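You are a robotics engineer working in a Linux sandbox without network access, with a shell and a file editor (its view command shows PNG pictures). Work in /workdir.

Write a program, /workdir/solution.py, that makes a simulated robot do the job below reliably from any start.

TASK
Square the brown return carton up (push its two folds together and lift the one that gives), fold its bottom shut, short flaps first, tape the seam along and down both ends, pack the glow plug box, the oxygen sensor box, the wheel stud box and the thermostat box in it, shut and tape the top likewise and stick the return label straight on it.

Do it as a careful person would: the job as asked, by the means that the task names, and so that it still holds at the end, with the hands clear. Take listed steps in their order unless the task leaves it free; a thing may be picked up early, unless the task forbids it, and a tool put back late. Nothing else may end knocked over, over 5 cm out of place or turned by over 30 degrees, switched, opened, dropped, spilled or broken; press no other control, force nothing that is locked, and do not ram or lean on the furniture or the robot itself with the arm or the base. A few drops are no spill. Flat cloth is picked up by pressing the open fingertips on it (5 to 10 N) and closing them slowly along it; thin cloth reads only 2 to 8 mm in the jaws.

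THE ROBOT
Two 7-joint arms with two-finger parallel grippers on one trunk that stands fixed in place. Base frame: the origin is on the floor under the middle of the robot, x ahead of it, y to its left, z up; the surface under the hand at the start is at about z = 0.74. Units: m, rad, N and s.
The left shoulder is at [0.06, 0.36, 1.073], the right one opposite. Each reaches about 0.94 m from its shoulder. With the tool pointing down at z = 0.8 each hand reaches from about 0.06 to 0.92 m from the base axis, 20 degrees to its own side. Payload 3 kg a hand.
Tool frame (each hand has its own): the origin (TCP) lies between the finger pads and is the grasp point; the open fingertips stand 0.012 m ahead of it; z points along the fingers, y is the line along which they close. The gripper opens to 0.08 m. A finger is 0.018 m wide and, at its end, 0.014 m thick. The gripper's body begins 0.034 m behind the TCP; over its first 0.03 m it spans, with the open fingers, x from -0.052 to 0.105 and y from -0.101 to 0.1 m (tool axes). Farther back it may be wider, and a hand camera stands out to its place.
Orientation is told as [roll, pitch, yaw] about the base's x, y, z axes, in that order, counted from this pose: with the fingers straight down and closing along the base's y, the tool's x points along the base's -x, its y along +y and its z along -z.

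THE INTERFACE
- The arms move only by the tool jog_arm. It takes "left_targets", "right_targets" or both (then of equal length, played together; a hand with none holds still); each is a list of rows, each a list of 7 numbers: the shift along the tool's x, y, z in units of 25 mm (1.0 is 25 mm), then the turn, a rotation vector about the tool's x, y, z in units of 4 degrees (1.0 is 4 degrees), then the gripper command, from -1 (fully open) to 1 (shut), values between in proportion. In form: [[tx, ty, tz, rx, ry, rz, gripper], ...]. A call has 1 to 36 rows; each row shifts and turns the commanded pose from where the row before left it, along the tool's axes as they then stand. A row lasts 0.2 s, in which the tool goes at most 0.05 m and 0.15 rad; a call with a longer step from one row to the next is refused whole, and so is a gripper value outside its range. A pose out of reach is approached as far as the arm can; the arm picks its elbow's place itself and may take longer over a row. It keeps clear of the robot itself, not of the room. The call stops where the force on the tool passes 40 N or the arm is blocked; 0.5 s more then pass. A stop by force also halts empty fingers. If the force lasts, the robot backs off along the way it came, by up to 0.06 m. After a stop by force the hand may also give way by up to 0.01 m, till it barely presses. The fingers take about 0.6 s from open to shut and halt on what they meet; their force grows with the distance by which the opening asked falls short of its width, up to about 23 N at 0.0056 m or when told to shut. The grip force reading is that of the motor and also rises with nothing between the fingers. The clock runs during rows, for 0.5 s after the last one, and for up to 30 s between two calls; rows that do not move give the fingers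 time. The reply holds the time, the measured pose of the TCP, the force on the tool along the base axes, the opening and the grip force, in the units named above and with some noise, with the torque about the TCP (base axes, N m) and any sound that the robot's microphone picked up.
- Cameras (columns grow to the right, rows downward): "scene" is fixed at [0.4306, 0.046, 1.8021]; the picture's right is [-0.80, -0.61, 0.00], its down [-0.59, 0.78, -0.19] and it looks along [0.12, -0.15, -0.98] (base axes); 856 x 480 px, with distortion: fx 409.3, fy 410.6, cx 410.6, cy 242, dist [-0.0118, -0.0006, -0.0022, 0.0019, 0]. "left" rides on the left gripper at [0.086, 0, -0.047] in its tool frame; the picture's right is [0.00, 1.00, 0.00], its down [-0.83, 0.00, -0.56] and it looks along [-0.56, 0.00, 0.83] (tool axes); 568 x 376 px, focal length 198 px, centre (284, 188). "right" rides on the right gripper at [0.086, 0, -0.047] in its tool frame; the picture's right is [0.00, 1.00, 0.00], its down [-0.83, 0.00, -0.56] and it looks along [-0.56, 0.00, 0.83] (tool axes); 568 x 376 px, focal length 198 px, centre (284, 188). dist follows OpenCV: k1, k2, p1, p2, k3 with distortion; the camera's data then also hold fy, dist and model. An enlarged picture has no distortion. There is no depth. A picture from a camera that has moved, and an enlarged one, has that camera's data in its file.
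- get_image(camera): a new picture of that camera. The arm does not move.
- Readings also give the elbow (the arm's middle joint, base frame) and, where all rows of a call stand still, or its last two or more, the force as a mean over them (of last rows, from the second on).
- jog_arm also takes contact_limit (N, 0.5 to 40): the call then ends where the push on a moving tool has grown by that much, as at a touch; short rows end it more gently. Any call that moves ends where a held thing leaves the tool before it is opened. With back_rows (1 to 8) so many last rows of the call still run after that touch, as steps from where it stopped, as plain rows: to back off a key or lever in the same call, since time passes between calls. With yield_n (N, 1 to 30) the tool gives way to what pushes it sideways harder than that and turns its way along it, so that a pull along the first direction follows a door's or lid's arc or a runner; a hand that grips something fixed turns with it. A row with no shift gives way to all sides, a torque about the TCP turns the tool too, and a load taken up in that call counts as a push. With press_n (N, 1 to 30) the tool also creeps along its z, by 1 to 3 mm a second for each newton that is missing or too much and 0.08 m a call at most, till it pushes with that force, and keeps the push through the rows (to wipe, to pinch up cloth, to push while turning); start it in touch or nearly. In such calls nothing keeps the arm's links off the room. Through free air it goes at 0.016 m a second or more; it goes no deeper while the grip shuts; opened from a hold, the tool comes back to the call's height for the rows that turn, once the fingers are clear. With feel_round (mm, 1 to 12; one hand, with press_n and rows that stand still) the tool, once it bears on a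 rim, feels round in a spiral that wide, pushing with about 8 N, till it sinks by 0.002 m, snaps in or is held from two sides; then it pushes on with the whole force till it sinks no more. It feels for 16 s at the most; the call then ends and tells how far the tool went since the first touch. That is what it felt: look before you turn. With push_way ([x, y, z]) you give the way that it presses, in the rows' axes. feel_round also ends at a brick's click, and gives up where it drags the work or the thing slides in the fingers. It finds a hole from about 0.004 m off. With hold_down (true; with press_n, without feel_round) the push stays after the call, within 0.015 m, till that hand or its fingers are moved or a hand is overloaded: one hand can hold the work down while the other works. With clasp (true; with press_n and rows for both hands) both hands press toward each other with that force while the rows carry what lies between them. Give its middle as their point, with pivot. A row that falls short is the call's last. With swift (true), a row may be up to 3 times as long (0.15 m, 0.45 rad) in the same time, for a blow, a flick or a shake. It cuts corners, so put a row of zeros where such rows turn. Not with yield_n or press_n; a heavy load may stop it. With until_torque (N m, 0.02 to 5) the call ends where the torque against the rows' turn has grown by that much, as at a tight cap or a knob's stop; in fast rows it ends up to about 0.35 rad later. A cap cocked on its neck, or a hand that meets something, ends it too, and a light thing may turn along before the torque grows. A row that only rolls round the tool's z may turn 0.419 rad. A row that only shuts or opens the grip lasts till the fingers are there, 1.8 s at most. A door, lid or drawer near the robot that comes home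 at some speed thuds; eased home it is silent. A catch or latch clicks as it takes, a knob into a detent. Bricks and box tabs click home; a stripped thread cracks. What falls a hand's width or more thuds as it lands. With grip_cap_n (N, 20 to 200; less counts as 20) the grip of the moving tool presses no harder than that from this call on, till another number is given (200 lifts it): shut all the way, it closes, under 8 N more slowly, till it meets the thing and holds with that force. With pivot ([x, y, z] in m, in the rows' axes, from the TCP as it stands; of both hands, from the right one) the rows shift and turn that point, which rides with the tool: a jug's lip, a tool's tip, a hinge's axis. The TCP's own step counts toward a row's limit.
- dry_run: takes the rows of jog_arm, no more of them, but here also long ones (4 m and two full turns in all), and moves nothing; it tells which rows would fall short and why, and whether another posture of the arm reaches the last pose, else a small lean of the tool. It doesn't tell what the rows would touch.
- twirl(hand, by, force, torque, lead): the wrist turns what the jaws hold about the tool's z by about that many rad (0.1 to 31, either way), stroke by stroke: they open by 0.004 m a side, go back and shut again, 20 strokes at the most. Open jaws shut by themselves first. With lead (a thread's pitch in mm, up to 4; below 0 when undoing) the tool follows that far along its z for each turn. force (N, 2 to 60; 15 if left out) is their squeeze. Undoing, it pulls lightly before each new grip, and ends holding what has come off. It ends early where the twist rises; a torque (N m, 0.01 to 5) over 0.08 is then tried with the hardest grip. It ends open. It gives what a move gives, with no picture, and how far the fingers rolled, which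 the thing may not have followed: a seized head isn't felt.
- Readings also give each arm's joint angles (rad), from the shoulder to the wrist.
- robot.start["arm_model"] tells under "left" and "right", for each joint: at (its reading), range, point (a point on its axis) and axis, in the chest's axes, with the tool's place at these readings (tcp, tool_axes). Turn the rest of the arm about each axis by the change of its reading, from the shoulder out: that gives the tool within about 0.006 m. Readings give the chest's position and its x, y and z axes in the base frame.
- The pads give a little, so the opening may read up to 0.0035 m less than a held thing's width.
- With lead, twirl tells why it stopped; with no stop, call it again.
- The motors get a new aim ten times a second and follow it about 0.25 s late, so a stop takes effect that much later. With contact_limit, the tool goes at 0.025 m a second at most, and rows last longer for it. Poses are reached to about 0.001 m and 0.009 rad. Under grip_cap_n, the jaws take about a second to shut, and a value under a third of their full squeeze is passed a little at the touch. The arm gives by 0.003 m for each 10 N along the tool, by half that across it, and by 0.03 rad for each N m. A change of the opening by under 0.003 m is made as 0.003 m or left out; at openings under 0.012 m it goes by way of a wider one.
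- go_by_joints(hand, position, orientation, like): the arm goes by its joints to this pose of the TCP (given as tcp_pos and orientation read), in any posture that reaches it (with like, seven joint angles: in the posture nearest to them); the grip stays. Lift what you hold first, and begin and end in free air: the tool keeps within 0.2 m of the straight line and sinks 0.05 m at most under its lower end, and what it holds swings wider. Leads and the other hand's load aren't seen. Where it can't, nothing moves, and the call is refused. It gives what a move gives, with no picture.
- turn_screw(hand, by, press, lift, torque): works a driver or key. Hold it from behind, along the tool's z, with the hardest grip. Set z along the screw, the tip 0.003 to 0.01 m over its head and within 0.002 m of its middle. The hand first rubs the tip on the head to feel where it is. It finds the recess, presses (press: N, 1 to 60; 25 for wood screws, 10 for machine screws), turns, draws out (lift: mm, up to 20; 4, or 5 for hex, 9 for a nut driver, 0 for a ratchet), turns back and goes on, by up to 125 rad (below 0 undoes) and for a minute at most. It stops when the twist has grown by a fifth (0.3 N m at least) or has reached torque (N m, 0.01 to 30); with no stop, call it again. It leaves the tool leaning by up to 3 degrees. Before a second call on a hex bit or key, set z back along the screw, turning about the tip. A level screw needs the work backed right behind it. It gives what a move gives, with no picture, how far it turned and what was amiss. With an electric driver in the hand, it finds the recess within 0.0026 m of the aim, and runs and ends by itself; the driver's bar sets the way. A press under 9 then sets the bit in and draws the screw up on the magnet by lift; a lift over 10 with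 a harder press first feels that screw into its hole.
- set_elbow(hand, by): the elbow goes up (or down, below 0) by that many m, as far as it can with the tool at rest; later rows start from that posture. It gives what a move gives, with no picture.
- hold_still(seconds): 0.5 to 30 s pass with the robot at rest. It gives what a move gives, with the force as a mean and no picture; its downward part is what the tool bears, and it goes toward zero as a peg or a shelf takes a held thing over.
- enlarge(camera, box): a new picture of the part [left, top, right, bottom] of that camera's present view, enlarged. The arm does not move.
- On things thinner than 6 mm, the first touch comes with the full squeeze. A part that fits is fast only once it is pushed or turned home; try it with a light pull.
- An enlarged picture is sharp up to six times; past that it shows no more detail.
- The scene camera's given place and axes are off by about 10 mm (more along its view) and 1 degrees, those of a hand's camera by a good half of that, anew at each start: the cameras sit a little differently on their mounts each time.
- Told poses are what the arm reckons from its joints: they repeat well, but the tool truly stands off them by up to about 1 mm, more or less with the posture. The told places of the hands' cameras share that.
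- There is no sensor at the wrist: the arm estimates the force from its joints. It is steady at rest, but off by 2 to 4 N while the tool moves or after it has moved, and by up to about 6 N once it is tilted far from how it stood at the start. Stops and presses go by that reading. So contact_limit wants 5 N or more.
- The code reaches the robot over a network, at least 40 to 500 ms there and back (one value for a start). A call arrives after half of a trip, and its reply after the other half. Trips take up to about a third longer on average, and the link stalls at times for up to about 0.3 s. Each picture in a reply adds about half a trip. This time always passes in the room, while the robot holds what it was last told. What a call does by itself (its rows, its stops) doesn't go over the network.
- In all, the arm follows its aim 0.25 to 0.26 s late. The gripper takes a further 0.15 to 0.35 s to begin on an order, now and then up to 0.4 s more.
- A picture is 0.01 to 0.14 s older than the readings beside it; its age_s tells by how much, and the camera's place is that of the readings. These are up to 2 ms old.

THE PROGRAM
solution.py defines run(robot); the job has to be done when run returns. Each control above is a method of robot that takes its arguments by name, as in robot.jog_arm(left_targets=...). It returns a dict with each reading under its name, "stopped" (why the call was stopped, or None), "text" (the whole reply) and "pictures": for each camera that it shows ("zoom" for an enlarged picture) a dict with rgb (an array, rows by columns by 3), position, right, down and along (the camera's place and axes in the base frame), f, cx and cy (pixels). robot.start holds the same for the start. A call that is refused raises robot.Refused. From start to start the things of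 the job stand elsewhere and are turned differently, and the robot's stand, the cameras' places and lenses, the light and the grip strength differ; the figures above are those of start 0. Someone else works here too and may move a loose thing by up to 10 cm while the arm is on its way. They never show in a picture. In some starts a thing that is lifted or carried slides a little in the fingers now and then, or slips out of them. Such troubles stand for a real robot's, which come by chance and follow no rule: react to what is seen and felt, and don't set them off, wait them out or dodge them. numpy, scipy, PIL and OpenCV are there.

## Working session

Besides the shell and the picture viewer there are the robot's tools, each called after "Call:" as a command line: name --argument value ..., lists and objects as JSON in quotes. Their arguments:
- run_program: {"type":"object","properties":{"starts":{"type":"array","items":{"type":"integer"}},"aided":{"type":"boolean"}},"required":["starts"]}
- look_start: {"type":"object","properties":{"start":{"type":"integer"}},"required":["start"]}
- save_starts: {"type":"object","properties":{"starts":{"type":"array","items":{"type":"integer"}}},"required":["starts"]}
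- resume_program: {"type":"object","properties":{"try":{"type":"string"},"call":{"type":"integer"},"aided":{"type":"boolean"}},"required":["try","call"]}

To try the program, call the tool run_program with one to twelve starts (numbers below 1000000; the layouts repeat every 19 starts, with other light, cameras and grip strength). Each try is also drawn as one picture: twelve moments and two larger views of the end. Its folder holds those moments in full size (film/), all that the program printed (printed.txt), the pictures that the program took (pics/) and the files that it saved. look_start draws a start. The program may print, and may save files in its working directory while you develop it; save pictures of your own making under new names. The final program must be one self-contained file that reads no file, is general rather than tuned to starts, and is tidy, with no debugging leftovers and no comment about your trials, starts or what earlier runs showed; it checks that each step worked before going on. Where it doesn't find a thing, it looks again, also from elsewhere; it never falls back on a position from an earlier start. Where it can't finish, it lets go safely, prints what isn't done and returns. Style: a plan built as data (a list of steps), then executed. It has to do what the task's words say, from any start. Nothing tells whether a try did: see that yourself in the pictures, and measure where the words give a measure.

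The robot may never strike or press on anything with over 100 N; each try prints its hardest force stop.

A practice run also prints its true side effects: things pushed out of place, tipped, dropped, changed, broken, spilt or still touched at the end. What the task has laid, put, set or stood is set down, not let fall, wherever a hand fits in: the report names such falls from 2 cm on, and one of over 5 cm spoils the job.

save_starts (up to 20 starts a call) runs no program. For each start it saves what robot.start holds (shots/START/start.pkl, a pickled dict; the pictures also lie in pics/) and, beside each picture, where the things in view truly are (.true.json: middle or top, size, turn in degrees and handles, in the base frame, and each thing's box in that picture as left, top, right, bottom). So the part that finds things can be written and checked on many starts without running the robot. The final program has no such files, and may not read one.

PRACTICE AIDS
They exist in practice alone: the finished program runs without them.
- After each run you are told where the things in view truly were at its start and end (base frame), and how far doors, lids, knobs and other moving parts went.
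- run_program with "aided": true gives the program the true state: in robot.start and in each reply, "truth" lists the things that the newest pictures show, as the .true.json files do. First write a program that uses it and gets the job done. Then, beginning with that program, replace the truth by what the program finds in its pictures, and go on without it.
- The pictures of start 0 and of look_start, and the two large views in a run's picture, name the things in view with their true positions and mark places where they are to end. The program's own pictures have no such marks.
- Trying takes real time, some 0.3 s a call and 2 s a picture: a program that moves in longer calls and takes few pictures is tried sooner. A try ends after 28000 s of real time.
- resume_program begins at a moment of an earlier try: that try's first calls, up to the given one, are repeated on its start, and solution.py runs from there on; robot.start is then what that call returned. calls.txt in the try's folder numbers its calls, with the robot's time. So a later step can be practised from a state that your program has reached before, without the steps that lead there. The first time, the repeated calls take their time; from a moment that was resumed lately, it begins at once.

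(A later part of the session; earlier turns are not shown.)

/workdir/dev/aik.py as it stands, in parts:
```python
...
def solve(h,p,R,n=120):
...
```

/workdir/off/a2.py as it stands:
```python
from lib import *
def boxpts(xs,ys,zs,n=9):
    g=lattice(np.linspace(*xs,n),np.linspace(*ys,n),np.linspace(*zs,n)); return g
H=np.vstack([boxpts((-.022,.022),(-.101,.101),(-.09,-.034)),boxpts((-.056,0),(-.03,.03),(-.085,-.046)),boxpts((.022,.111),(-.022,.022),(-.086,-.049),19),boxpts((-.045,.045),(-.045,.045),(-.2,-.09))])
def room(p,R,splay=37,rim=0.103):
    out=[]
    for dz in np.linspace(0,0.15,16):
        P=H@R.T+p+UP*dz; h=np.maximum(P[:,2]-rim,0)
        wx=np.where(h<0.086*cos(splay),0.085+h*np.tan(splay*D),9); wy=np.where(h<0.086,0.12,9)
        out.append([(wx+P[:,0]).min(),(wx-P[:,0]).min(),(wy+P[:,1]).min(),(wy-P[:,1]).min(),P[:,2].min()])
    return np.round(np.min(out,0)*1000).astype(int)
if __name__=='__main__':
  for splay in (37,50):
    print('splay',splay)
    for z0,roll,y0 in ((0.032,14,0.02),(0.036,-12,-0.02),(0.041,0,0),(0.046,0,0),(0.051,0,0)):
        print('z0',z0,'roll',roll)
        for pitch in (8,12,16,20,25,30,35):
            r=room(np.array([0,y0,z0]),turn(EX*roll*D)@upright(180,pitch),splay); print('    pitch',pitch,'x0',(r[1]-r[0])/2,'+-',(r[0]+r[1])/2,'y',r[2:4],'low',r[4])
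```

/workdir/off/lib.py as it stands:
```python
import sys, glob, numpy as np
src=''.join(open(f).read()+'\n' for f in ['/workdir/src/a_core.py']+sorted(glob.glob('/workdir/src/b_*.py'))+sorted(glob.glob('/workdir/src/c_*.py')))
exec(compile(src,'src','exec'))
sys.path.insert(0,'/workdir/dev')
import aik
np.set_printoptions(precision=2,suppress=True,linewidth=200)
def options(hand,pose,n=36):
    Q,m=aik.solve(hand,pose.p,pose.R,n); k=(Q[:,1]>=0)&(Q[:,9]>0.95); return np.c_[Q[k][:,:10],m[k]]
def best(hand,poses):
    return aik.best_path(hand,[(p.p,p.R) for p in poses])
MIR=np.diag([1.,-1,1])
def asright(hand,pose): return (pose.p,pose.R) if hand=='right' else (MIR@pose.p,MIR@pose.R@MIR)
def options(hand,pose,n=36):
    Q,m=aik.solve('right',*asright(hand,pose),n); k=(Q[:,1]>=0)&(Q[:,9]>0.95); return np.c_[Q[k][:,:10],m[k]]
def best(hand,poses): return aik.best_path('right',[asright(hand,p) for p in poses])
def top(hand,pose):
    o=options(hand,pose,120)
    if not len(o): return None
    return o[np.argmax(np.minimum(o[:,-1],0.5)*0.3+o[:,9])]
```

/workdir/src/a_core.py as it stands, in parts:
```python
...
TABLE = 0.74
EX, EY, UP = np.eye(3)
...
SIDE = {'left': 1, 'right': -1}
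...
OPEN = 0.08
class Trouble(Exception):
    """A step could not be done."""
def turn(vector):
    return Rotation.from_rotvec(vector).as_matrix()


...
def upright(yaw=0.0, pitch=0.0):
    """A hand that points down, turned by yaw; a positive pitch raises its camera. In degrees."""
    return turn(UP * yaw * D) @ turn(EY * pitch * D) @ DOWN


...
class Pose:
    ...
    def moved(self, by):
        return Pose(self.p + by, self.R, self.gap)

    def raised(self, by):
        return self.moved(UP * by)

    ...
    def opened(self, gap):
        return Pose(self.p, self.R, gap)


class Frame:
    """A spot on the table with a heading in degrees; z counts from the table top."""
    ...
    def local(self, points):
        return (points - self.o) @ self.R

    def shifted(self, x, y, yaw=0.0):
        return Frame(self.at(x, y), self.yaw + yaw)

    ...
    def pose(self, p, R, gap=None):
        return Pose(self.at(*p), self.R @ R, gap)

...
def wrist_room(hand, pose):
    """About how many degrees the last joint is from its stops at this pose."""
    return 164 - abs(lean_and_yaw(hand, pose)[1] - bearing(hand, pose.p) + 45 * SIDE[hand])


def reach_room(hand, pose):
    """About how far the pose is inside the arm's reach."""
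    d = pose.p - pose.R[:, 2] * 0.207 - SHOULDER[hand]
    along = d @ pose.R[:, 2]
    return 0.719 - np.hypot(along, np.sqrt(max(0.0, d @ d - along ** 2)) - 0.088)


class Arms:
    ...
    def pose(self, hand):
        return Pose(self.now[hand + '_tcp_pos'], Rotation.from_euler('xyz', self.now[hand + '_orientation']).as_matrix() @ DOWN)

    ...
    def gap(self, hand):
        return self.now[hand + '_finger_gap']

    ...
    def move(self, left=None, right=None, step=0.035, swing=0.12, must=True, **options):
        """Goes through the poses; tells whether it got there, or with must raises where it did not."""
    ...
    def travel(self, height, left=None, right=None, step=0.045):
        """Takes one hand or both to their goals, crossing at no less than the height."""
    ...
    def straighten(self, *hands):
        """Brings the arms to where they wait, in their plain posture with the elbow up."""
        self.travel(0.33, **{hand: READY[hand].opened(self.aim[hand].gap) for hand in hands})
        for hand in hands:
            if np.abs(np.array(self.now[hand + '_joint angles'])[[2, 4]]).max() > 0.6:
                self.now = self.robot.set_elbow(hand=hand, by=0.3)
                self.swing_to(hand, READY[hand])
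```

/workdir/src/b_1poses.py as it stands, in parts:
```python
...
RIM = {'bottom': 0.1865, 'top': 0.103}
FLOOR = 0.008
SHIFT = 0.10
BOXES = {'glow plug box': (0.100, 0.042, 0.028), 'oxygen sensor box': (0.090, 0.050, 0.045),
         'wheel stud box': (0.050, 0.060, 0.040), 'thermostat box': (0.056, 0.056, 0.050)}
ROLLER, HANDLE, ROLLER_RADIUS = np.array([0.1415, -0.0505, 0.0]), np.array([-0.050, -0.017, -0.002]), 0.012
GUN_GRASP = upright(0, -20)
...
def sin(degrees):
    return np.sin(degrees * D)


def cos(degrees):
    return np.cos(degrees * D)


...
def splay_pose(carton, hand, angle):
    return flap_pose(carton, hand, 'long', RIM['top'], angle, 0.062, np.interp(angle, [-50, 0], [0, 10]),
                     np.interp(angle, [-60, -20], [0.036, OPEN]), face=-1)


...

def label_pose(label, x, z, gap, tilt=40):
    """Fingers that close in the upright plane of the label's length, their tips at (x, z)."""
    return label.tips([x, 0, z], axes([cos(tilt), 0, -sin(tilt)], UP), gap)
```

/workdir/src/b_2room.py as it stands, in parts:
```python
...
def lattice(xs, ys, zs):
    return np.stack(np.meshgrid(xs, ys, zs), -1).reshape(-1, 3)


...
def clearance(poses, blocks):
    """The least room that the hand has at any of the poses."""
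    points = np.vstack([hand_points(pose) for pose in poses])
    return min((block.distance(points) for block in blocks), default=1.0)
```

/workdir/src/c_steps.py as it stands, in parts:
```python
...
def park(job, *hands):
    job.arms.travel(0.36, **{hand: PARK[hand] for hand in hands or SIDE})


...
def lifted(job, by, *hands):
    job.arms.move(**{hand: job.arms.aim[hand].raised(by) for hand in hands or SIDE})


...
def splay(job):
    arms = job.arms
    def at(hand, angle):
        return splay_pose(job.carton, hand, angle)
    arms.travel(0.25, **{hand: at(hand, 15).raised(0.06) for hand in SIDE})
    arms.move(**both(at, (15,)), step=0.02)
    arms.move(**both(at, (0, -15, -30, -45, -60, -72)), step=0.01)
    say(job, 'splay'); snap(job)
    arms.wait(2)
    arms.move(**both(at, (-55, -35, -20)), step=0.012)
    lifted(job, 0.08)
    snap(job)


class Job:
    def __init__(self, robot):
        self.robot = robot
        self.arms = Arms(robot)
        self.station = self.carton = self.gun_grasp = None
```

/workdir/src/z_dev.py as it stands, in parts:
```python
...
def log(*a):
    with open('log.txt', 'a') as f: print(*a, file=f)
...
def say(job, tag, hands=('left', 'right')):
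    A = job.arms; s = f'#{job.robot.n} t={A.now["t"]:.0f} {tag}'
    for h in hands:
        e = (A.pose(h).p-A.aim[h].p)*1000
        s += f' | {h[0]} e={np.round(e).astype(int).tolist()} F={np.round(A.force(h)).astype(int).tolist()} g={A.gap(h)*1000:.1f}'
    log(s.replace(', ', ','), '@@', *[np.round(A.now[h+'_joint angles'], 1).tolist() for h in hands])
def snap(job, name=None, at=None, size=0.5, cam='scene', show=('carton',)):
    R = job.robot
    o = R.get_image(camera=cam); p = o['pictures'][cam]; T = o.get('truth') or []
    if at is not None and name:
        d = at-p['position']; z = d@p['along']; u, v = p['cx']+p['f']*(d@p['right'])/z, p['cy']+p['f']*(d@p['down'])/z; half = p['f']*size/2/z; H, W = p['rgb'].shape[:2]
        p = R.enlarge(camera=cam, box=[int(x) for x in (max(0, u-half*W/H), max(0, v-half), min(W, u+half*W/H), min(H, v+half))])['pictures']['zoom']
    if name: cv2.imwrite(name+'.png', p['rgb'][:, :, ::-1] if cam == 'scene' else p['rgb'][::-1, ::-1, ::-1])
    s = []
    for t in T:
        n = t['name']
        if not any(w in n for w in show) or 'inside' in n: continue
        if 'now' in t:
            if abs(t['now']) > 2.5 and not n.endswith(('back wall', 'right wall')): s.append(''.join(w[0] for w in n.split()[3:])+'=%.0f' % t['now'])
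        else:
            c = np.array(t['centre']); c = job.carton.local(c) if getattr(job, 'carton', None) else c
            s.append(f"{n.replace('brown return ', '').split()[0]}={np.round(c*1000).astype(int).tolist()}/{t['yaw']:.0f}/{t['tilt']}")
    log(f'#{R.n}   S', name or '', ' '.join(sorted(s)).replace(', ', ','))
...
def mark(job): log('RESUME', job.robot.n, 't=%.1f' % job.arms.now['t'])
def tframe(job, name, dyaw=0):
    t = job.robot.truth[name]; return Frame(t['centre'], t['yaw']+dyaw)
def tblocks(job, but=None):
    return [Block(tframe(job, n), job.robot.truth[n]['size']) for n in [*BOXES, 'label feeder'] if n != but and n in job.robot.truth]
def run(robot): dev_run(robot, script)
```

View /workdir/view/a.png

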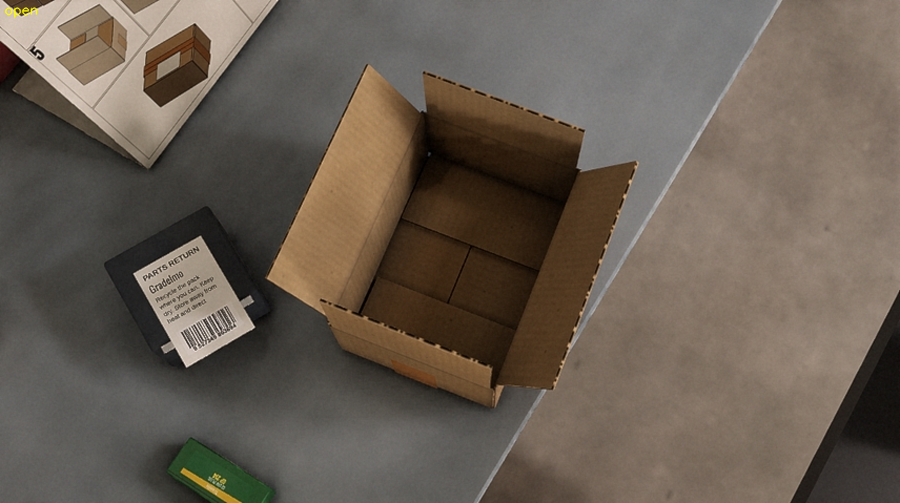

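```bash
cd /workdir && python3 - <<'E'
p='src/b_1poses.py'; s=open(p).read()
s=s.replace("ROLLER, HANDLE,","""Berth = namedtuple('Berth', 'pitch off_centre x side')
BERTHS = {'glow plug box': Berth(25, 0.0, 0.012, 1), 'oxygen sensor box': Berth(22, 0.0, 0.012, -1),
          'wheel stud box': Berth(14, 0.013, -0.005, 0), 'thermostat box': Berth(30, -0.006, 0.036, 0)}
ROLLER, HANDLE,""",1)
s=s.replace("def label_pose",'''def box_grasps(name, box, pitch, off_centre):
    """The ways to take a box from above, with the opening to come in with."""
    length, width, height = BOXES[name]
    return [box.shifted(0, 0, yaw).pose([-off_centre, 0, height - 0.005], upright(0, pitch), min(OPEN, across + 0.024))
            for yaw, across in ((0, width), (90, length), (180, width), (270, length)) if across < 0.07]


def inside_pose(carton, x, y, z, pitch, roll=0.0, gap=None):
    """The left hand in the open carton, its camera on the far side; a positive roll raises its left end."""
    return carton.pose([x, y, z], turn(EX * roll * D) @ upright(180, pitch), gap)


def label_pose''')
s=s.replace("np.interp(angle, [-50, 0], [0, 10])","np.interp(angle, [-50, 0], [0, 15])").replace("FLOOR = 0.008","FLOOR = 0.004")
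open(p,'w').write(s)
p='src/a_core.py'; s=open(p).read()
s="from collections import namedtuple\n\n"+s
open(p,'w').write(s)
p='src/c_steps.py'; s=open(p).read()
s=s.replace("-45, -60, -72)","-45, -60, -78)")
s=s.replace("class Job:",'''def take_box(job, name, pitch, off_centre):
    arms = job.arms
    box, others = tframe(job, name), tblocks(job, name)
    grasps = [g for g in box_grasps(name, box, pitch, off_centre) if wrist_room('left', g) > 15 and reach_room('left', g) > 0.01]
    grasp = max(grasps, key=lambda g: min(0.02, clearance([g], others)) + wrist_room('left', g) * 1e-5)
    log(name, 'room %.3f' % clearance([grasp], others))
    arms.travel(0.25, left=grasp.raised(0.06))
    arms.move(left=grasp, step=0.015)
    arms.move(left=grasp.opened(0.0))
    say(job, 'grip', ['left'])
    arms.move(left=grasp.opened(0.0).raised(0.05), step=0.015)
    say(job, 'lifted', ['left'])


def pack(job, name):
    arms, height = job.arms, BOXES[name][2]
    pitch, off_centre, x, side = BERTHS[name]
    def at(y, z, roll=0.0, gap=None):
        return inside_pose(job.carton, x, side * y, z, pitch, side * roll, gap)
    retake(job, name, pitch, off_centre)
    width = arms.gap('left')
    down = FLOOR + height - 0.003 + abs(side) * 0.004
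    arms.travel(0.26, left=at(0, 0.26), step=0.03)
    tcarton(job)
    arms.move(left=at(0, 0.2))
    arms.move(left=[at(0, down + 0.02), at(0.02, down + 0.006, 13), at(0.02, down, 13)], step=0.008, contact_limit=12)
    say(job, 'in', ['left'])
    arms.move(left=at(0.02, down, 13, width + 0.012))
    arms.move(left=[at(0.02, down + 0.03, 13), at(0, down + 0.04)], step=0.012)
    snap(job, show=('box', 'inside'))
    if side:
        push = FLOOR + height - 0.011
        arms.move(left=[at(0, down + 0.04, 0, 0.0), at(-0.021, down + 0.03, -8), at(-0.021, down, -8), at(-0.015, push + 0.002)], step=0.008)
        say(job, 'beside', ['left']); snap(job, show=('box', 'inside'))
        arms.move(left=[at(0.011, push + 0.003)] + [at(0.011, push + 0.003, 0, gap) for gap in np.arange(0.012, 0.08, 0.008)], step=0.005)
        say(job, 'pushed', ['left'])
        arms.move(left=at(0.0, down + 0.02, 0, 0.05), step=0.012)
    arms.move(left=at(0, 0.24), step=0.03)
    snap(job, show=('box', 'inside'))


class Job:''')
open(p,'w').write(s)
p='src/z_dev.py'; s=open(p).read()
s=s.replace("or 'inside' in n: continue","or ('inside' in n and 'inside' not in show): continue")
s=s.replace("c = np.array(t['centre']); c =","c = np.array(t.get('centre') or t['top']); c =").replace("{n.replace('brown return ', '').split()[0]}=","{n.replace('brown return ', '').replace('carton in', 'in').split()[0]}=").replace("{t['tilt']}","{t.get('tilt', '')}")
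s=s.replace("def run(robot)",'''def tcarton(job):
    t = job.robot.truth['carton inside']; job.carton = Frame(t.get('centre') or t['top'], t['yaw']+90)
def retake(job, name, pitch, off):
    for k in range(3):
        try: return take_box(job, name, pitch, off)
        except Trouble as e:
            log('retry', e); job.arms.move(left=job.arms.aim['left'].opened(OPEN).raised(0.1)); snap(job, show=('box',), cam='left')
def run(robot)''')
open(p,'w').write(s)
E
grep -o '{[^{]*inside[^}]*}' shots/12/pics/*scene.true.json | head -2; python3 -c "
import json;print([t for t in json.load(open('/workdir/shots/12/pics/000_scene.true.json'))['things'] if 'inside' in t['name'] or 'box' in t['name']])"
cat > src/t2.py <<'E'
def script(job):
    job.station = job.carton = Frame([0.595, -0.175], 10)
    snap(job, show=('box', 'inside'))
    for name in BOXES:
        pack(job, name); mark(job)
    park(job, 'left'); snap(job, 'packed', job.carton.at(0, 0, 0.1), 0.4, show=('box', 'carton', 'inside'))
E
cd src && ./B t2.py
```

```text
{"name": "brown return carton inside", "top": [0.552, -0.253, 0.828], "size": [0.228, 0.158], "yaw": -98.0}
[{'name': 'glow plug box', 'centre': [0.579, 0.056, 0.754], 'size': [0.1, 0.042, 0.028], 'yaw': -21.0, 'tilt': 0, 'foot_top_z': [0.74, 0.768], 'box': [338, 284, 374, 323]}, {'name': 'brown return carton inside', 'top': [0.552, -0.253, 0.828], 'size': [0.228, 0.158], 'yaw': -98.0}, {'name': 'oxygen sensor box', 'centre': [0.533, 0.187, 0.762], 'size': [0.09, 0.05, 0.045], 'yaw': 28.0, 'tilt': 0, 'foot_top_z': [0.74, 0.785]}, {'name': 'wheel stud box', 'centre': [0.679, -0.04, 0.76], 'size': [0.05, 0.06, 0.04], 'yaw': 98.0, 'tilt': 0, 'foot_top_z': [0.74, 0.78], 'box': [329, 240, 359, 268]}, {'name': 'thermostat box', 'centre': [0.667, 0.234, 0.765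], 'size': [0.056, 0.056, 0.05], 'yaw': -20.0, 'tilt': 0, 'foot_top_z': [0.74, 0.79]}]
```

Call:
resume_program --try "057_start12" --call 186 --aided true

```text
start 12: the program ran to its end; ended at 379 s after 15 calls; force stops 0; side effects: pr glow is still touched; picture: runs/058_start12/film.png
truly, at the start (base frame, m): brown return carton middle [0.596, -0.26, 0.742], turned -98.0 degrees; glow plug box middle [0.579, 0.056, 0.754], turned -21.0 degrees; brown return carton inside top [0.552, -0.253, 0.828], turned -98.0 degrees; oxygen sensor box middle [0.533, 0.187, 0.762], turned 28.0 degrees; wheel stud box middle [0.679, -0.04, 0.76], turned 98.0 degrees; thermostat box middle [0.667, 0.234, 0.765], turned -20.0 degrees; return label middle [0.792, 0.004, 0.815], turned -116.0 degrees; brown return carton left wall middle [0.601, -0.225, 0.749], turned to 2.0 degrees (shut 90.0, open 0.0); brown return carton left bottom flap middle [0.512, -0.212, 0.749], turned to 0.0 degrees (shut 90.0, open 0.0); brown return carton front bottom flap middle [0.503, -0.246, 0.742], turned to 0.0 degrees (shut 90.0, open 0.0); brown return carton back wall middle [0.571, -0.428, 0.752], turned to 178.0 degrees (shut 90.0, open 0.0); brown return carton back bottom flap middle [0.479, -0.414, 0.752], turned to 0.0 degrees (shut 90.0, open 0.0); brown return carton left top flap middle [0.69, -0.238, 0.749], turned to 0.0 degrees (shut 90.0, open 0.0); brown return carton front top flap middle [0.689, -0.274, 0.742], turned to 0.0 degrees (shut 90.0, open 0.0); brown return carton back top flap middle [0.664, -0.442, 0.752], turned to 0.0 degrees (shut 90.0, open 0.0); label feeder middle [0.815, -0.007, 0.777], turned -116.0 degrees
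truly, at the end (base frame, m): brown return carton middle [0.684, -0.161, 0.792], turned -80.0 degrees; glow plug box middle [0.679, 0.139, 1.04], turned 0.0 degrees; brown return carton inside top [0.598, -0.176, 0.748], turned -80.0 degrees; oxygen sensor box middle [0.533, 0.187, 0.762], turned 28.0 degrees; wheel stud box middle [0.56, 0.299, 0.76], turned -90.0 degrees; thermostat box middle [0.667, 0.239, 0.765], turned -18.0 degrees; return label middle [0.792, 0.004, 0.815], turned -116.0 degrees; brown return carton front top flap middle [0.709, -0.156, 0.878], turned to -36.6 degrees (shut 90.0, open 0.0); brown return carton left top flap middle [0.576, -0.055, 0.882], turned to 0.6 degrees (shut 90.0, open 0.0); brown return carton right top flap middle [0.619, -0.295, 0.882], turned to -0.2 degrees (shut 90.0, open 0.0); brown return carton left wall middle [0.576, -0.055, 0.792], turned to 90.8 degrees (shut 90.0, open 0.0); label feeder middle [0.815, -0.007, 0.777], turned -116.0 degrees; brown return carton back top flap middle [0.486, -0.193, 0.877], turned to -37.3 degrees (shut 90.0, open 0.0); brown return carton right wall middle [0.619, -0.295, 0.792], turned to 90.8 degrees (shut 90.0, open 0.0); brown return carton front bottom flap middle [0.641, -0.168, 0.742], turned to 90.2 degrees (shut 90.0, open 0.0); brown return carton back wall middle [0.512, -0.189, 0.792], turned to 89.2 degrees (shut 90.0, open 0.0)
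truly, parts that move: brown return carton left wall turns from 90 (shut) to 0 (open) degrees: 2 at the start, 2 to 90.8 on the way, 90.8 at the end; brown return carton left bottom flap turns from 90 (shut) to 0 (open) degrees: 0 at the start, 0 to 90 on the way, 90 at the end; brown return carton front bottom flap turns from 90 (shut) to 0 (open) degrees: 0 at the start, 0 to 90.3 on the way, 90.2 at the end; brown return carton back wall turns from 90 (shut) to 0 (open) degrees: 178 at the start, 89.2 to 178 on the way, 89.2 at the end; brown return carton back bottom flap turns from 90 (shut) to 0 (open) degrees: 0 at the start, 0 to 90.3 on the way, 90.2 at the end; brown return carton left top flap turns from 90 (shut) to 0 (open) degrees: 0 at the start, 0 to 1.3 on the way, 0.6 at the end; brown return carton front top flap turns from 90 (shut) to 0 (open) degrees: 0 at the start, -68.4 to 1 on the way, -36.6 at the end; brown return carton back top flap turns from 90 (shut) to 0 (open) degrees: 0 at the start, -69.6 to 1.2 on the way, -37.3 at the end
```

```bash
cd /workdir && ./dev/L | cut -c1-200; ./dev/M 1 900 packed
```

```text
#2   S  glow=[138,294,14]/0/0 inside=[3,-2,8]/-80/ oxygen=[2,367,22]/28/0 thermostat=[143,395,25]/-18/0 wheel=[48,473,20]/-90/0
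glow plug box room 0.006
#3   !dry_run left hand would fall short: row 2, 3, 4, 5, 6 (row 2: the arm would meet the other arm; short by 0.104 m and 0.367 rad; another posture of the arm reaches the last pose)
#4   !dry_run left hand would fall short: row 2, 3, 4, 5, 6 (row 2: the arm would meet the other arm; short by 0.104 m and 0.367 rad; another posture of the arm reaches the last pose)
#5   !jog_arm left hand out of reach, approached as far as the arm can: row 2 (row 2: the arm would meet the other arm; short by 0.025 m and 0.0 rad)
#9 t=375 grip | l e=[0,1,0] F=[2,0,1] g=41.5
#10 t=377 lifted | l e=[0,1,0] F=[0,0,-2] g=41.5
#11   !dry_run left hand would fall short: row 4, 5, 6 (row 4: the arm would meet the other arm; short by 0.047 m and 0.454 rad; another posture of the arm reaches the last pose)
#12   !dry_run left hand would fall short: row 4, 5, 6 (row 4: the arm would meet the other arm; short by 0.047 m and 0.454 rad; another posture of the arm reaches the last pose)
   REFUSED go_by_joints it found no way there; nothing moved
   REFUSED go_by_joints it found no way there; nothing moved
0.26), step=0.03)
    ~~~~~~~~~~~^^^^^^^^^^^^^^^^^^^^^^^^^^^^^^^^^^^
  File "solution.py", line 231, in travel
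    self.swing_to(hand, way[-2].raised(0.05))
    ~~~~~~~~~~~~~^^^^^^^^^^^^^^^^^^^^^^^^^^^^
  File "solution.py", line 215, in swing_to
    self.now = self.robot.go_by_joints(**where)
               ~~~~~~~~~~~~~~~~~~~~~~~^^^^^^^^^
  File "solution.py", line 671, in call
    try: o = getattr(s._r, name)(**kw)
             ~~~~~~~~~~~~~~~~~~~^^^^^^
           ~~~~~~~~~~~~^^
Refused: it found no way there; nothing moved

END 13
offset 186 (058_start12)
missing packed.png[ WARN:0@0.007] global loadsave.cpp:275 findDecoder imread_('packed.png'): can't open/read file: check file path/integrity
Traceback (most recent call last):
  File "/workdir/dev/mont.py", line 17, in <module>
    cv2.imwrite(out, np.vstack(rows))
                     ~~~~~~~~~^^^^^^
ValueError: need at least one array to concatenate
```

```bash
cd /workdir && ./dev/L -v | grep '@@' | cut -c1-200; grep -h "joint angles\|elbow" runs/058_start12/printed.txt | head; ls runs/058_start12 runs/058_start12/film; python3 - <<'E'
import pickle
s=pickle.load(open('/workdir/shots/12/start.pkl','rb'))
print(s.keys()); print(s['arm_model']['left']['range'])
E
```

```text
#9 t=375 grip | l e=[0,1,0] F=[2,0,1] g=41.5 @@ [0.2, 1.0, 0.1, 1.2, 0.1, 1.3, 0.3]
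#10 t=377 lifted | l e=[0,1,0] F=[0,0,-2] g=41.5 @@ [0.2, 0.9, 0.1, 1.3, 0.1, 1.4, 0.3]
runs/058_start12:
calls.txt
film
film.png
log.txt
pics
printed.txt
solution.py

runs/058_start12/film:
00_305s.png
01_305s.png
02_323s.png
03_323s.png
04_340s.png
05_340s.png
06_358s.png
07_358s.png
08_365s.png
09_365s.png
10_379s.png
11_379s.png
dict_keys(['stopped', 'text', 't', 'left_tcp_pos', 'left_orientation', 'left_wrist_force', 'left_ft_torque', 'left_finger_gap', 'left_gripper_force', 'left_joint angles', 'left_elbow', 'right_tcp_pos', 'right_orientation', 'right_wrist_force', 'right_ft_torque', 'right_finger_gap', 'right_gripper_force', 'right_joint angles', 'right_elbow', 'chest position', 'chest axes', 'pictures', 'arm_model'])
[[-2.86234, 2.86234], [-1.72788, 1.72788], [-2.86234, 2.86234], [0.10472, 3.03687], [-2.86234, 2.86234], [-0.57596, 3.12414], [-3.64774, 2.07694]]
```

View /workdir/runs/058_start12/film.png

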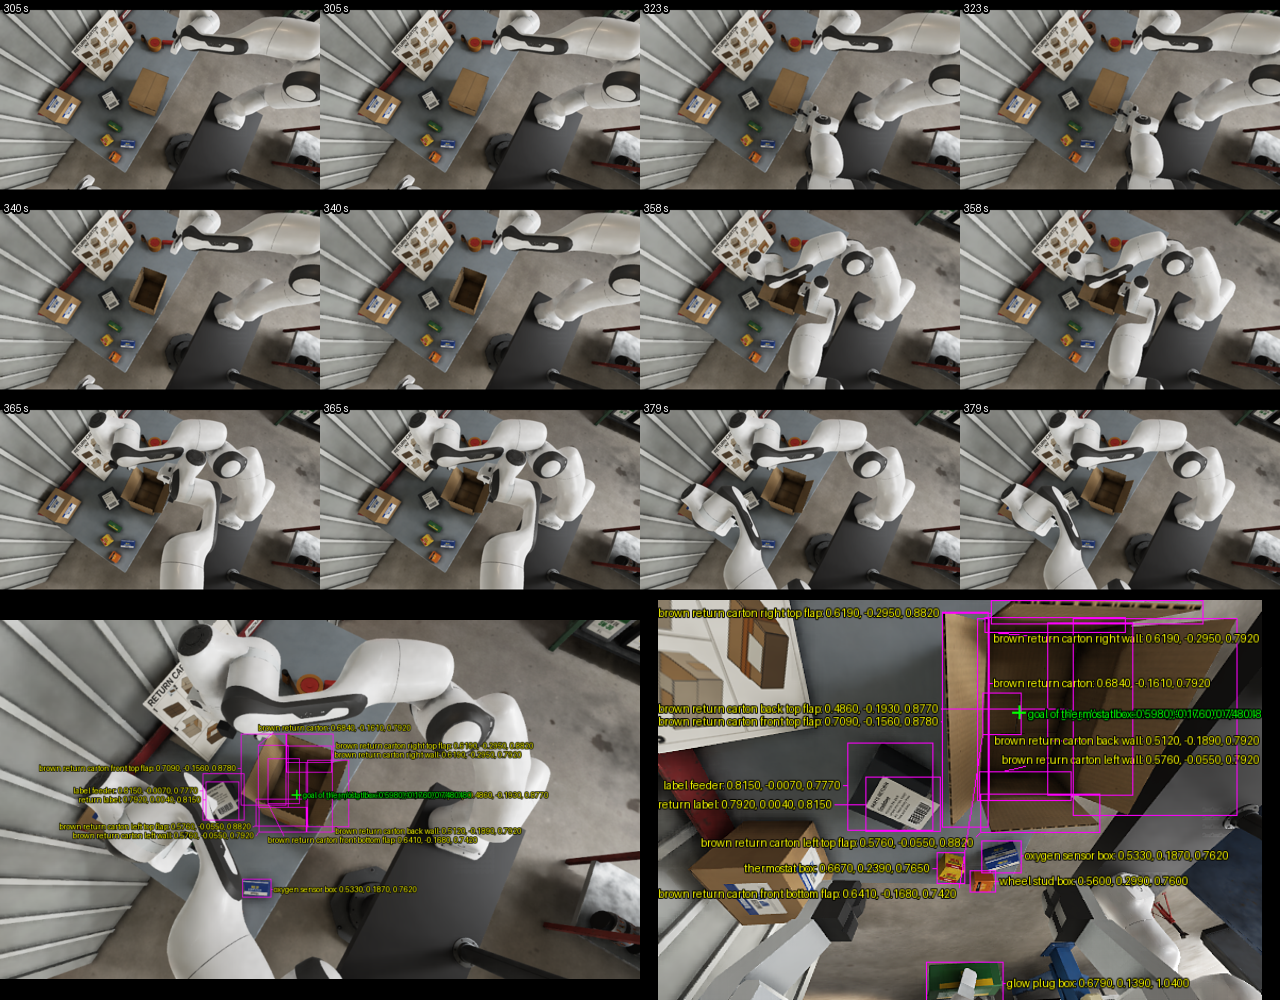

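```bash
cd /workdir && sed -n '180,190p' runs/058_start12/calls.txt; python3 - <<'E'
p='src/b_1poses.py'; s=open(p).read()
s=s.replace("np.interp(angle, [-60, -20], [0.036, OPEN]), face=-1)","np.interp(angle, [-60, -20], [0.036, OPEN]), face=-1, along=-0.009 * SIDE[hand], pitch=-18)")
open(p,'w').write(s)
p='src/c_steps.py'; s=open(p).read()
s=s.replace("""    lifted(job, 0.08)
    snap(job)
""","""    arms.move(**{hand: at(hand, -20).moved(job.carton.R @ [0, 0.04 * side, 0.1]) for hand, side in SIDE.items()})
    snap(job)
""")
open(p,'w').write(s)
E
cat > src/t2.py <<'E'
def script(job):
    job.station = job.carton = Frame([0.595, -0.175], 10)
    job.arms.straighten('left')
    splay(job); park(job, 'right'); mark(job)
    snap(job, show=('box', 'inside'))
    for name in BOXES:
        pack(job, name); mark(job)
    park(job, 'left'); snap(job, 'packed', job.carton.at(0, 0, 0.1), 0.4, show=('box', 'carton', 'inside'))
E
cd src && ./B t2.py
```

```text
180 360.1 s jog_arm
181 361.3 s jog_arm
182 361.4 s get_image
183 361.6 s dry_run
184 363.5 s jog_arm
185 363.6 s get_image
186 363.8 s enlarge
187 364.9 s hold_still
188 365.0 s get_image
189 365.1 s dry_run
190 365.2 s dry_run
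```

Call:
resume_program --try "057_start12" --call 168 --aided true

```text
start 12: the program ran to its end; ended at 371 s after 22 calls; force stops 0; side effects: none; picture: runs/059_start12/film.png
truly, at the start (base frame, m): brown return carton middle [0.596, -0.26, 0.742], turned -98.0 degrees; glow plug box middle [0.579, 0.056, 0.754], turned -21.0 degrees; brown return carton inside top [0.552, -0.253, 0.828], turned -98.0 degrees; oxygen sensor box middle [0.533, 0.187, 0.762], turned 28.0 degrees; wheel stud box middle [0.679, -0.04, 0.76], turned 98.0 degrees; thermostat box middle [0.667, 0.234, 0.765], turned -20.0 degrees; return label middle [0.792, 0.004, 0.815], turned -116.0 degrees; brown return carton left wall middle [0.601, -0.225, 0.749], turned to 2.0 degrees (shut 90.0, open 0.0); brown return carton left bottom flap middle [0.512, -0.212, 0.749], turned to 0.0 degrees (shut 90.0, open 0.0); brown return carton front bottom flap middle [0.503, -0.246, 0.742], turned to 0.0 degrees (shut 90.0, open 0.0); brown return carton back wall middle [0.571, -0.428, 0.752], turned to 178.0 degrees (shut 90.0, open 0.0); brown return carton back bottom flap middle [0.479, -0.414, 0.752], turned to 0.0 degrees (shut 90.0, open 0.0); brown return carton left top flap middle [0.69, -0.238, 0.749], turned to 0.0 degrees (shut 90.0, open 0.0); brown return carton front top flap middle [0.689, -0.274, 0.742], turned to 0.0 degrees (shut 90.0, open 0.0); brown return carton back top flap middle [0.664, -0.442, 0.752], turned to 0.0 degrees (shut 90.0, open 0.0); label feeder middle [0.815, -0.007, 0.777], turned -116.0 degrees
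truly, at the end (base frame, m): brown return carton middle [0.692, -0.159, 0.792], turned -80.0 degrees; glow plug box middle [0.679, 0.139, 0.754], turned 1.0 degrees; brown return carton inside top [0.607, -0.175, 0.748], turned -80.0 degrees; oxygen sensor box middle [0.533, 0.187, 0.762], turned 28.0 degrees; wheel stud box middle [0.56, 0.299, 0.76], turned -90.0 degrees; thermostat box middle [0.667, 0.239, 0.765], turned -18.0 degrees; return label middle [0.792, 0.004, 0.815], turned -116.0 degrees; brown return carton left top flap middle [0.585, -0.054, 0.882], turned to 0.6 degrees (shut 90.0, open 0.0); label feeder middle [0.815, -0.007, 0.777], turned -116.0 degrees; brown return carton left wall middle [0.585, -0.054, 0.792], turned to 90.8 degrees (shut 90.0, open 0.0); brown return carton front top flap middle [0.719, -0.154, 0.877], turned to -39.2 degrees (shut 90.0, open 0.0); brown return carton left bottom flap middle [0.592, -0.096, 0.746], turned to 90.0 degrees (shut 90.0, open 0.0); brown return carton front bottom flap middle [0.65, -0.167, 0.742], turned to 90.2 degrees (shut 90.0, open 0.0); brown return carton back top flap middle [0.492, -0.193, 0.875], turned to -42.1 degrees (shut 90.0, open 0.0); brown return carton back bottom flap middle [0.563, -0.18, 0.742], turned to 90.2 degrees (shut 90.0, open 0.0); brown return carton back wall middle [0.521, -0.188, 0.792], turned to 89.2 degrees (shut 90.0, open 0.0)
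truly, parts that move: brown return carton left wall turns from 90 (shut) to 0 (open) degrees: 2 at the start, 2 to 90.8 on the way, 90.8 at the end; brown return carton left bottom flap turns from 90 (shut) to 0 (open) degrees: 0 at the start, 0 to 90 on the way, 90 at the end; brown return carton front bottom flap turns from 90 (shut) to 0 (open) degrees: 0 at the start, 0 to 90.3 on the way, 90.2 at the end; brown return carton back wall turns from 90 (shut) to 0 (open) degrees: 178 at the start, 89.2 to 178 on the way, 89.2 at the end; brown return carton back bottom flap turns from 90 (shut) to 0 (open) degrees: 0 at the start, 0 to 90.3 on the way, 90.2 at the end; brown return carton left top flap turns from 90 (shut) to 0 (open) degrees: 0 at the start, 0 to 1.3 on the way, 0.6 at the end; brown return carton front top flap turns from 90 (shut) to 0 (open) degrees: 0 at the start, -72.7 to 1 on the way, -39.2 at the end; brown return carton back top flap turns from 90 (shut) to 0 (open) degrees: 0 at the start, -77.4 to 1.2 on the way, -42.1 at the end
```

```bash
cd /workdir && ./dev/L | cut -c1-200; ./dev/M 1 900 packed
```

```text
#7 t=349 splay | l e=[2,-1,2] F=[3,1,2] g=36.4 | r e=[-1,-1,2] F=[-4,-1,5] g=37.1
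#8   S  bbf=90 btf=-77 carton=[99,-2,52]/-80/90 fbf=90 ftf=-72 lw=91
#12   S  bbf=90 btf=-42 carton=[98,-1,52]/-80/90 fbf=90 ftf=-39 lw=91
RESUME 14 t=360.2
#15   S  glow=[138,294,14]/0/0 inside=[12,-2,8]/-80/ oxygen=[2,367,22]/28/0 thermostat=[143,395,25]/-18/0 wheel=[48,473,20]/-90/0
glow plug box room 0.006
#19 t=368 grip | l e=[0,1,1] F=[1,-1,-1] g=41.5
#20 t=369 lifted | l e=[-1,1,0] F=[1,-1,-2] g=41.5
#22   !jog_arm stopped in row 5 (left hand): the held thing left the tool; the commanded pose is now the measured one
 File "solution.py", line 703, in dev_run
    try: script(job)
         ~~~~~~^^^^^
  File "solution.py", line 725, in script
    pack(job, name); mark(job)
    ~~~~^^^^^^^^^^^
  File "solution.py", line 634, in pack
    arms.travel(0.26, left=at(0, 0.26), step=0.03)
    ~~~~~~~~~~~^^^^^^^^^^^^^^^^^^^^^^^^^^^^^^^^^^^
  File "solution.py", line 225, in travel
    return self.move(**ways, step=step, swing=0.14)
           ~~~~~~~~~^^^^^^^^^^^^^^^^^^^^^^^^^^^^^^^
  File "solution.py", line 188, in move
    raise Trouble('a move was cut short: ' + why)
<run_path>.Trouble: a move was cut short: stopped in row 5 (left hand): the held thing left the tool; the commanded pose is now the measured one

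END 22
offset 168 (059_start12)
missing packed.png[ WARN:0@0.009] global loadsave.cpp:275 findDecoder imread_('packed.png'): can't open/read file: check file path/integrity
Traceback (most recent call last):
  File "/workdir/dev/mont.py", line 17, in <module>
    cv2.imwrite(out, np.vstack(rows))
                     ~~~~~~~~~^^^^^^
ValueError: need at least one array to concatenate
```

```bash
cd /workdir && python3 - <<'E'
p='src/z_dev.py'; s=open(p).read()
a=s.index('def retake'); b=s.index('def run(robot)')
s=s[:a]+'''def again(job, step, *args):
    for k in range(3):
        try: return step(job, *args)
        except Trouble as e:
            log('retry', e); job.arms.move(left=job.arms.aim['left'].opened(0.07).raised(0.1)); snap(job, show=('box',), cam='left')
    raise Trouble('thrice')
'''+s[b:]
open(p,'w').write(s)
p='src/c_steps.py'; s=open(p).read()
s=s.replace("retake(job, name, pitch, off_centre)","take_box(job, name, pitch, off_centre)")
open(p,'w').write(s)
E
cat > src/t2.py <<'E'
def script(job):
    job.station = job.carton = Frame([0.595, -0.175], 10)
    snap(job, show=('box', 'inside'))
    for name in BOXES:
        again(job, pack, name); mark(job)
    park(job, 'left'); snap(job, 'packed', job.carton.at(0, 0, 0.1), 0.4, show=('box', 'carton', 'inside'))
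E
cd src && ./B t2.py
```

```text
(no output)
```

Call:
resume_program --try "059_start12" --call 182 --aided true

```text
start 12: the program ran to its end; ended at 404 s after 27 calls; force stops 0; side effects: none; picture: runs/060_start12/film.png
truly, at the start (base frame, m): brown return carton middle [0.596, -0.26, 0.742], turned -98.0 degrees; glow plug box middle [0.579, 0.056, 0.754], turned -21.0 degrees; brown return carton inside top [0.552, -0.253, 0.828], turned -98.0 degrees; oxygen sensor box middle [0.533, 0.187, 0.762], turned 28.0 degrees; wheel stud box middle [0.679, -0.04, 0.76], turned 98.0 degrees; thermostat box middle [0.667, 0.234, 0.765], turned -20.0 degrees; return label middle [0.792, 0.004, 0.815], turned -116.0 degrees; brown return carton left wall middle [0.601, -0.225, 0.749], turned to 2.0 degrees (shut 90.0, open 0.0); brown return carton left bottom flap middle [0.512, -0.212, 0.749], turned to 0.0 degrees (shut 90.0, open 0.0); brown return carton front bottom flap middle [0.503, -0.246, 0.742], turned to 0.0 degrees (shut 90.0, open 0.0); brown return carton back wall middle [0.571, -0.428, 0.752], turned to 178.0 degrees (shut 90.0, open 0.0); brown return carton back bottom flap middle [0.479, -0.414, 0.752], turned to 0.0 degrees (shut 90.0, open 0.0); brown return carton left top flap middle [0.69, -0.238, 0.749], turned to 0.0 degrees (shut 90.0, open 0.0); brown return carton front top flap middle [0.689, -0.274, 0.742], turned to 0.0 degrees (shut 90.0, open 0.0); brown return carton back top flap middle [0.664, -0.442, 0.752], turned to 0.0 degrees (shut 90.0, open 0.0); label feeder middle [0.815, -0.007, 0.777], turned -116.0 degrees
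truly, at the end (base frame, m): brown return carton middle [0.684, -0.152, 0.792], turned -80.0 degrees; glow plug box middle [0.609, -0.14, 0.76], turned -173.0 degrees; brown return carton inside top [0.599, -0.167, 0.748], turned -80.0 degrees; oxygen sensor box middle [0.533, 0.187, 0.762], turned 28.0 degrees; wheel stud box middle [0.56, 0.299, 0.76], turned -90.0 degrees; thermostat box middle [0.667, 0.239, 0.765], turned -18.0 degrees; return label middle [0.792, 0.004, 0.815], turned -116.0 degrees; brown return carton front top flap middle [0.711, -0.148, 0.877], turned to -38.9 degrees (shut 90.0, open 0.0); brown return carton left top flap middle [0.578, -0.044, 0.882], turned to -1.5 degrees (shut 90.0, open 0.0); brown return carton back top flap middle [0.484, -0.184, 0.875], turned to -42.1 degrees (shut 90.0, open 0.0); brown return carton right top flap middle [0.619, -0.287, 0.882], turned to -1.4 degrees (shut 90.0, open 0.0); brown return carton back wall middle [0.513, -0.179, 0.792], turned to 89.2 degrees (shut 90.0, open 0.0); brown return carton left wall middle [0.578, -0.045, 0.792], turned to 90.8 degrees (shut 90.0, open 0.0); brown return carton front bottom flap middle [0.642, -0.16, 0.742], turned to 90.2 degrees (shut 90.0, open 0.0); brown return carton left bottom flap middle [0.585, -0.088, 0.746], turned to 89.9 degrees (shut 90.0, open 0.0); brown return carton back bottom flap middle [0.555, -0.172, 0.742], turned to 90.2 degrees (shut 90.0, open 0.0)
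truly, parts that move: brown return carton left wall turns from 90 (shut) to 0 (open) degrees: 2 at the start, 2 to 90.8 on the way, 90.8 at the end; brown return carton left bottom flap turns from 90 (shut) to 0 (open) degrees: 0 at the start, 0 to 90 on the way, 89.9 at the end; brown return carton front bottom flap turns from 90 (shut) to 0 (open) degrees: 0 at the start, 0 to 90.2 on the way, 90.2 at the end; brown return carton back wall turns from 90 (shut) to 0 (open) degrees: 178 at the start, 89.2 to 178 on the way, 89.2 at the end; brown return carton back bottom flap turns from 90 (shut) to 0 (open) degrees: 0 at the start, 0 to 90.2 on the way, 90.2 at the end; brown return carton left top flap turns from 90 (shut) to 0 (open) degrees: 0 at the start, -2.8 to 1.2 on the way, -1.5 at the end; brown return carton front top flap turns from 90 (shut) to 0 (open) degrees: 0 at the start, -72.7 to 1 on the way, -38.9 at the end; brown return carton back top flap turns from 90 (shut) to 0 (open) degrees: 0 at the start, -77.4 to 1.2 on the way, -42.1 at the end
```

```bash
cd /workdir && ./dev/L | cut -c1-200; ./dev/M 1 900 packed 2>/dev/null
```

```text
#2   S  glow=[138,294,14]/0/0 inside=[12,-2,8]/-80/ oxygen=[2,367,22]/28/0 thermostat=[143,395,25]/-18/0 wheel=[48,473,20]/-90/0
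glow plug box room 0.006
#6 t=369 grip | l e=[0,0,1] F=[0,-1,0] g=41.1
#7 t=370 lifted | l e=[0,1,1] F=[1,-2,-3] g=41.1
#11 t=386 in | l e=[-1,1,0] F=[0,0,-1] g=41.1
#14   S  glow=[10,24,20]/-170/7 inside=[-3,-2,8]/-77/ oxygen=[-10,369,22]/28/0 thermostat=[131,397,25]/-18/0 wheel=[36,475,20]/-90/0
#15   !jog_arm the left forearm leant on something, up to 44 N | hardest press of base, trunk or arm so far: 41 N | stopped in row 7 (left hand): the arm was blocked (forearm on something outside); th
retry a move was cut short: stopped in row 7 (left hand): the arm was blocked (forearm on something outside); the commanded pose is now the measured one
#16   !jog_arm the left forearm leant on something, up to 10 N | hardest press of base, trunk or arm so far: 41 N
#17   S  glow=[11,23,20]/-170/7 oxygen=[-10,369,22]/28/0 thermostat=[131,397,25]/-18/0 wheel=[36,475,20]/-90/0
glow plug box room 0.100
#19   !jog_arm hardest press of base, trunk or arm so far: 41 N
#20   !jog_arm the left forearm leant on something, up to 15 N | hardest press of base, trunk or arm so far: 41 N | stopped in row 4 (left hand): the arm was blocked (forearm on something outside); th
retry a move was cut short: stopped in row 4 (left hand): the arm was blocked (forearm on something outside); the commanded pose is now the measured one
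#21   !jog_arm the left forearm leant on something, up to 5 N | hardest press of base, trunk or arm so far: 41 N
#22   S  glow=[10,29,20]/-172/6 oxygen=[-10,369,22]/28/0 thermostat=[131,397,25]/-18/0 wheel=[36,475,20]/-90/0
glow plug box room 0.099
#24   !jog_arm hardest press of base, trunk or arm so far: 41 N
#25   !jog_arm the left forearm leant on something, up to 18 N | hardest press of base, trunk or arm so far: 41 N | stopped in row 4 (left hand): the arm was blocked (forearm on something outside); th
retry a move was cut short: stopped in row 4 (left hand): the arm was blocked (forearm on something outside); the commanded pose is now the measured one
#26   !jog_arm the left forearm leant on something, up to 5 N | hardest press of base, trunk or arm so far: 41 N
#27   S  glow=[8,34,20]/-173/6 oxygen=[-10,369,22]/28/0 thermostat=[131,397,25]/-18/0 wheel=[36,475,20]/-90/0
Traceback (most recent call last):
  File "solution.py", line 703, in dev_run
    try: script(job)
         ~~~~~~^^^^^
  File "solution.py", line 724, in script
    again(job, pack, name); mark(job)
    ~~~~~^^^^^^^^^^^^^^^^^
  File "solution.py", line 718, in again
    raise Trouble('thrice')
<run_path>.Trouble: thrice

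END 27
offset 182 (060_start12)
missing packed.png
```

```bash
cd /workdir && cat > off/a3.py <<'E'
from lib import *
import pickle
p=pickle.load(open('/workdir/shots/0/start.pkl','rb'))['pictures']['scene']
print({k:v for k,v in p.items() if k!='rgb'})
def ray(u,v): return np.array(p['along'])+np.array(p['right'])*(u-p['cx'])/p['f']+np.array(p['down'])*(v-p['cy'])/p['f']
o=np.array(p['position'])
def hit(u,v,z=TABLE): d=ray(u,v); return o+d*(z-o[2])/d[2]
a,b=hit(296,186),hit(392,62); e=(b-a)/np.linalg.norm(b-a); d=ray(210,107); t=o+d*((a-o)@e)/(d@e)
print(a,b,t,t-a,np.degrees(np.arctan2(np.hypot(*(t-a)[:2]),(t-a)[2])))
from a2 import H
def room(C,p,R,splay,short,rim=0.103):
    P=H@R.T+p; h=np.maximum(P[:,2]-rim,0)
    wx=np.where(h<0.086*cos(splay),0.085+h*np.tan(splay*D),9); wy=np.where(h<0.086*cos(short),0.12+h*np.tan(short*D),9)
    g=C.pose(p,R); Q,m=aik.solve('right',*asright('left',g),240); k=(Q[:,1]>=0)&(abs(Q[:,4])<1.5); Q=Q[k]; q=Q[np.argmax(Q[:,9])]
    E,W=C.local(MIR@q[7:10]),C.local(MIR@q[10:13]); line=W+np.linspace(0,0.5,11)[:,None]*(E-W)
    near=lattice([-0.087-0.086*sin(splay)],np.linspace(-.12,.12,25),[rim+0.086*cos(splay)]); left=lattice(np.linspace(-.085,.085,18),[0.122+0.086*sin(short)],[rim+0.086*cos(short)])
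    dist=lambda A:np.linalg.norm(A[:,None]-line[None],axis=2).min()
    return np.round(np.array([(wx+P[:,0]).min(),(wx-P[:,0]).min(),dist(near),dist(left)])*1000).astype(int)
C=Frame([0.6,-0.175],10)
print('data: ok',room(C,np.array([.012,.02,.033]),turn(EX*13*D)@upright(180,25),40,0),'blocked',room(C,np.array([.012,-.021,.055]),turn(EX*-8*D)@upright(180,25),40,0))
for splay in (42,52):
  for z0,roll,y0 in ((0.035,13,0.02),(0.039,-8,-0.02),(0.052,-13,-0.02),(0.045,0,0),(0.053,0,0)):
    print('splay',splay,'z0',z0,'roll',roll)
    for pitch in (10,15,20,25):
        R=turn(EX*roll*D)@upright(180,pitch); r=room(C,np.array([0,y0,z0]),R,splay,42); x0=min(r[1]-r[0],2*(6-r[0])+8)/2000
        print('    pitch',pitch,'x0',x0,room(C,np.array([x0,y0,z0]),R,splay,42))
E
cd off && python3 a3.py
```

```text
{'position': array([0.43, 0.05, 1.8 ]), 'right': array([-0.8 , -0.61,  0.  ]), 'down': array([-0.59,  0.78, -0.19]), 'along': array([ 0.12, -0.15, -0.98]), 'f': 409.3, 'cx': 410.6, 'cy': 242.0, 'fy': 410.6, 'dist': array([-0.01, -0.  , -0.  ,  0.  ,  0.  ]), 'model': 'radial', 'age_s': 0.064}
[ 0.9  -0.06  0.74] [ 0.92 -0.51  0.74] [ 1.02 -0.05  1.04] [0.12 0.01 0.3 ] 21.815831916544663
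data: ok [10  5 77 67] blocked [11 26 80 47]
splay 42 z0 0.035 roll 13
    pitch 10 x0 -0.0155 [  0   0  99 135]
    pitch 15 x0 -0.0085 [  0   0  91 132]
    pitch 20 x0 0.001 [  4   4  86 128]
    pitch 25 x0 0.011 [  9   9  81 123]
splay 42 z0 0.039 roll -8
    pitch 10 x0 -0.016 [  0   0  77 105]
    pitch 15 x0 -0.0055 [ 3  3 76 99]
    pitch 20 x0 0.0045 [ 8  7 75 94]
    pitch 25 x0 0.012 [10 14 75 90]
splay 42 z0 0.052 roll -13
    pitch 10 x0 -0.0125 [ 5  6 79 99]
    pitch 15 x0 -0.002 [ 9  9 77 92]
    pitch 20 x0 0.005 [10 16 77 86]
    pitch 25 x0 0.012 [10 23 79 83]
splay 42 z0 0.045 roll 0
    pitch 10 x0 -0.0125 [  6   5  95 121]
    pitch 15 x0 -0.0025 [  9   9  92 116]
    pitch 20 x0 0.005 [ 10  16  87 111]
    pitch 25 x0 0.012 [ 10  23  84 107]
splay 42 z0 0.053 roll 0
    pitch 10 x0 -0.0095 [ 10   9 104 127]
    pitch 15 x0 -0.004 [ 10  18  97 122]
    pitch 20 x0 0.002 [ 10  26  91 117]
    pitch 25 x0 0.01 [ 10  32  89 112]
splay 52 z0 0.035 roll 13
    pitch 10 x0 -0.0155 [  0   0 114 135]
    pitch 15 x0 -0.0085 [  0   0 106 132]
    pitch 20 x0 0.003 [  6   6 102 127]
    pitch 25 x0 0.012 [ 10  14  97 122]
splay 52 z0 0.039 roll -8
    pitch 10 x0 -0.016 [  0   0  92 105]
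    pitch 15 x0 -0.004 [ 5  5 92 99]
    pitch 20 x0 0.007 [10 11 92 93]
    pitch 25 x0 0.012 [10 23 90 90]
splay 52 z0 0.052 roll -13
    pitch 10 x0 -0.0105 [ 8  7 95 99]
    pitch 15 x0 -0.001 [10 15 93 92]
    pitch 20 x0 0.005 [10 26 92 86]
    pitch 25 x0 0.012 [10 35 93 83]
splay 52 z0 0.045 roll 0
    pitch 10 x0 -0.011 [  7   7 111 121]
    pitch 15 x0 -0.002 [ 10  16 107 115]
    pitch 20 x0 0.005 [ 10  26 102 111]
    pitch 25 x0 0.012 [ 10  36  99 107]
splay 52 z0 0.053 roll 0
    pitch 10 x0 -0.009 [ 10  16 119 127]
    pitch 15 x0 -0.004 [ 10  28 112 122]
    pitch 20 x0 0.002 [ 10  39 106 117]
    pitch 25 x0 0.01 [ 10  48 104 112]
```

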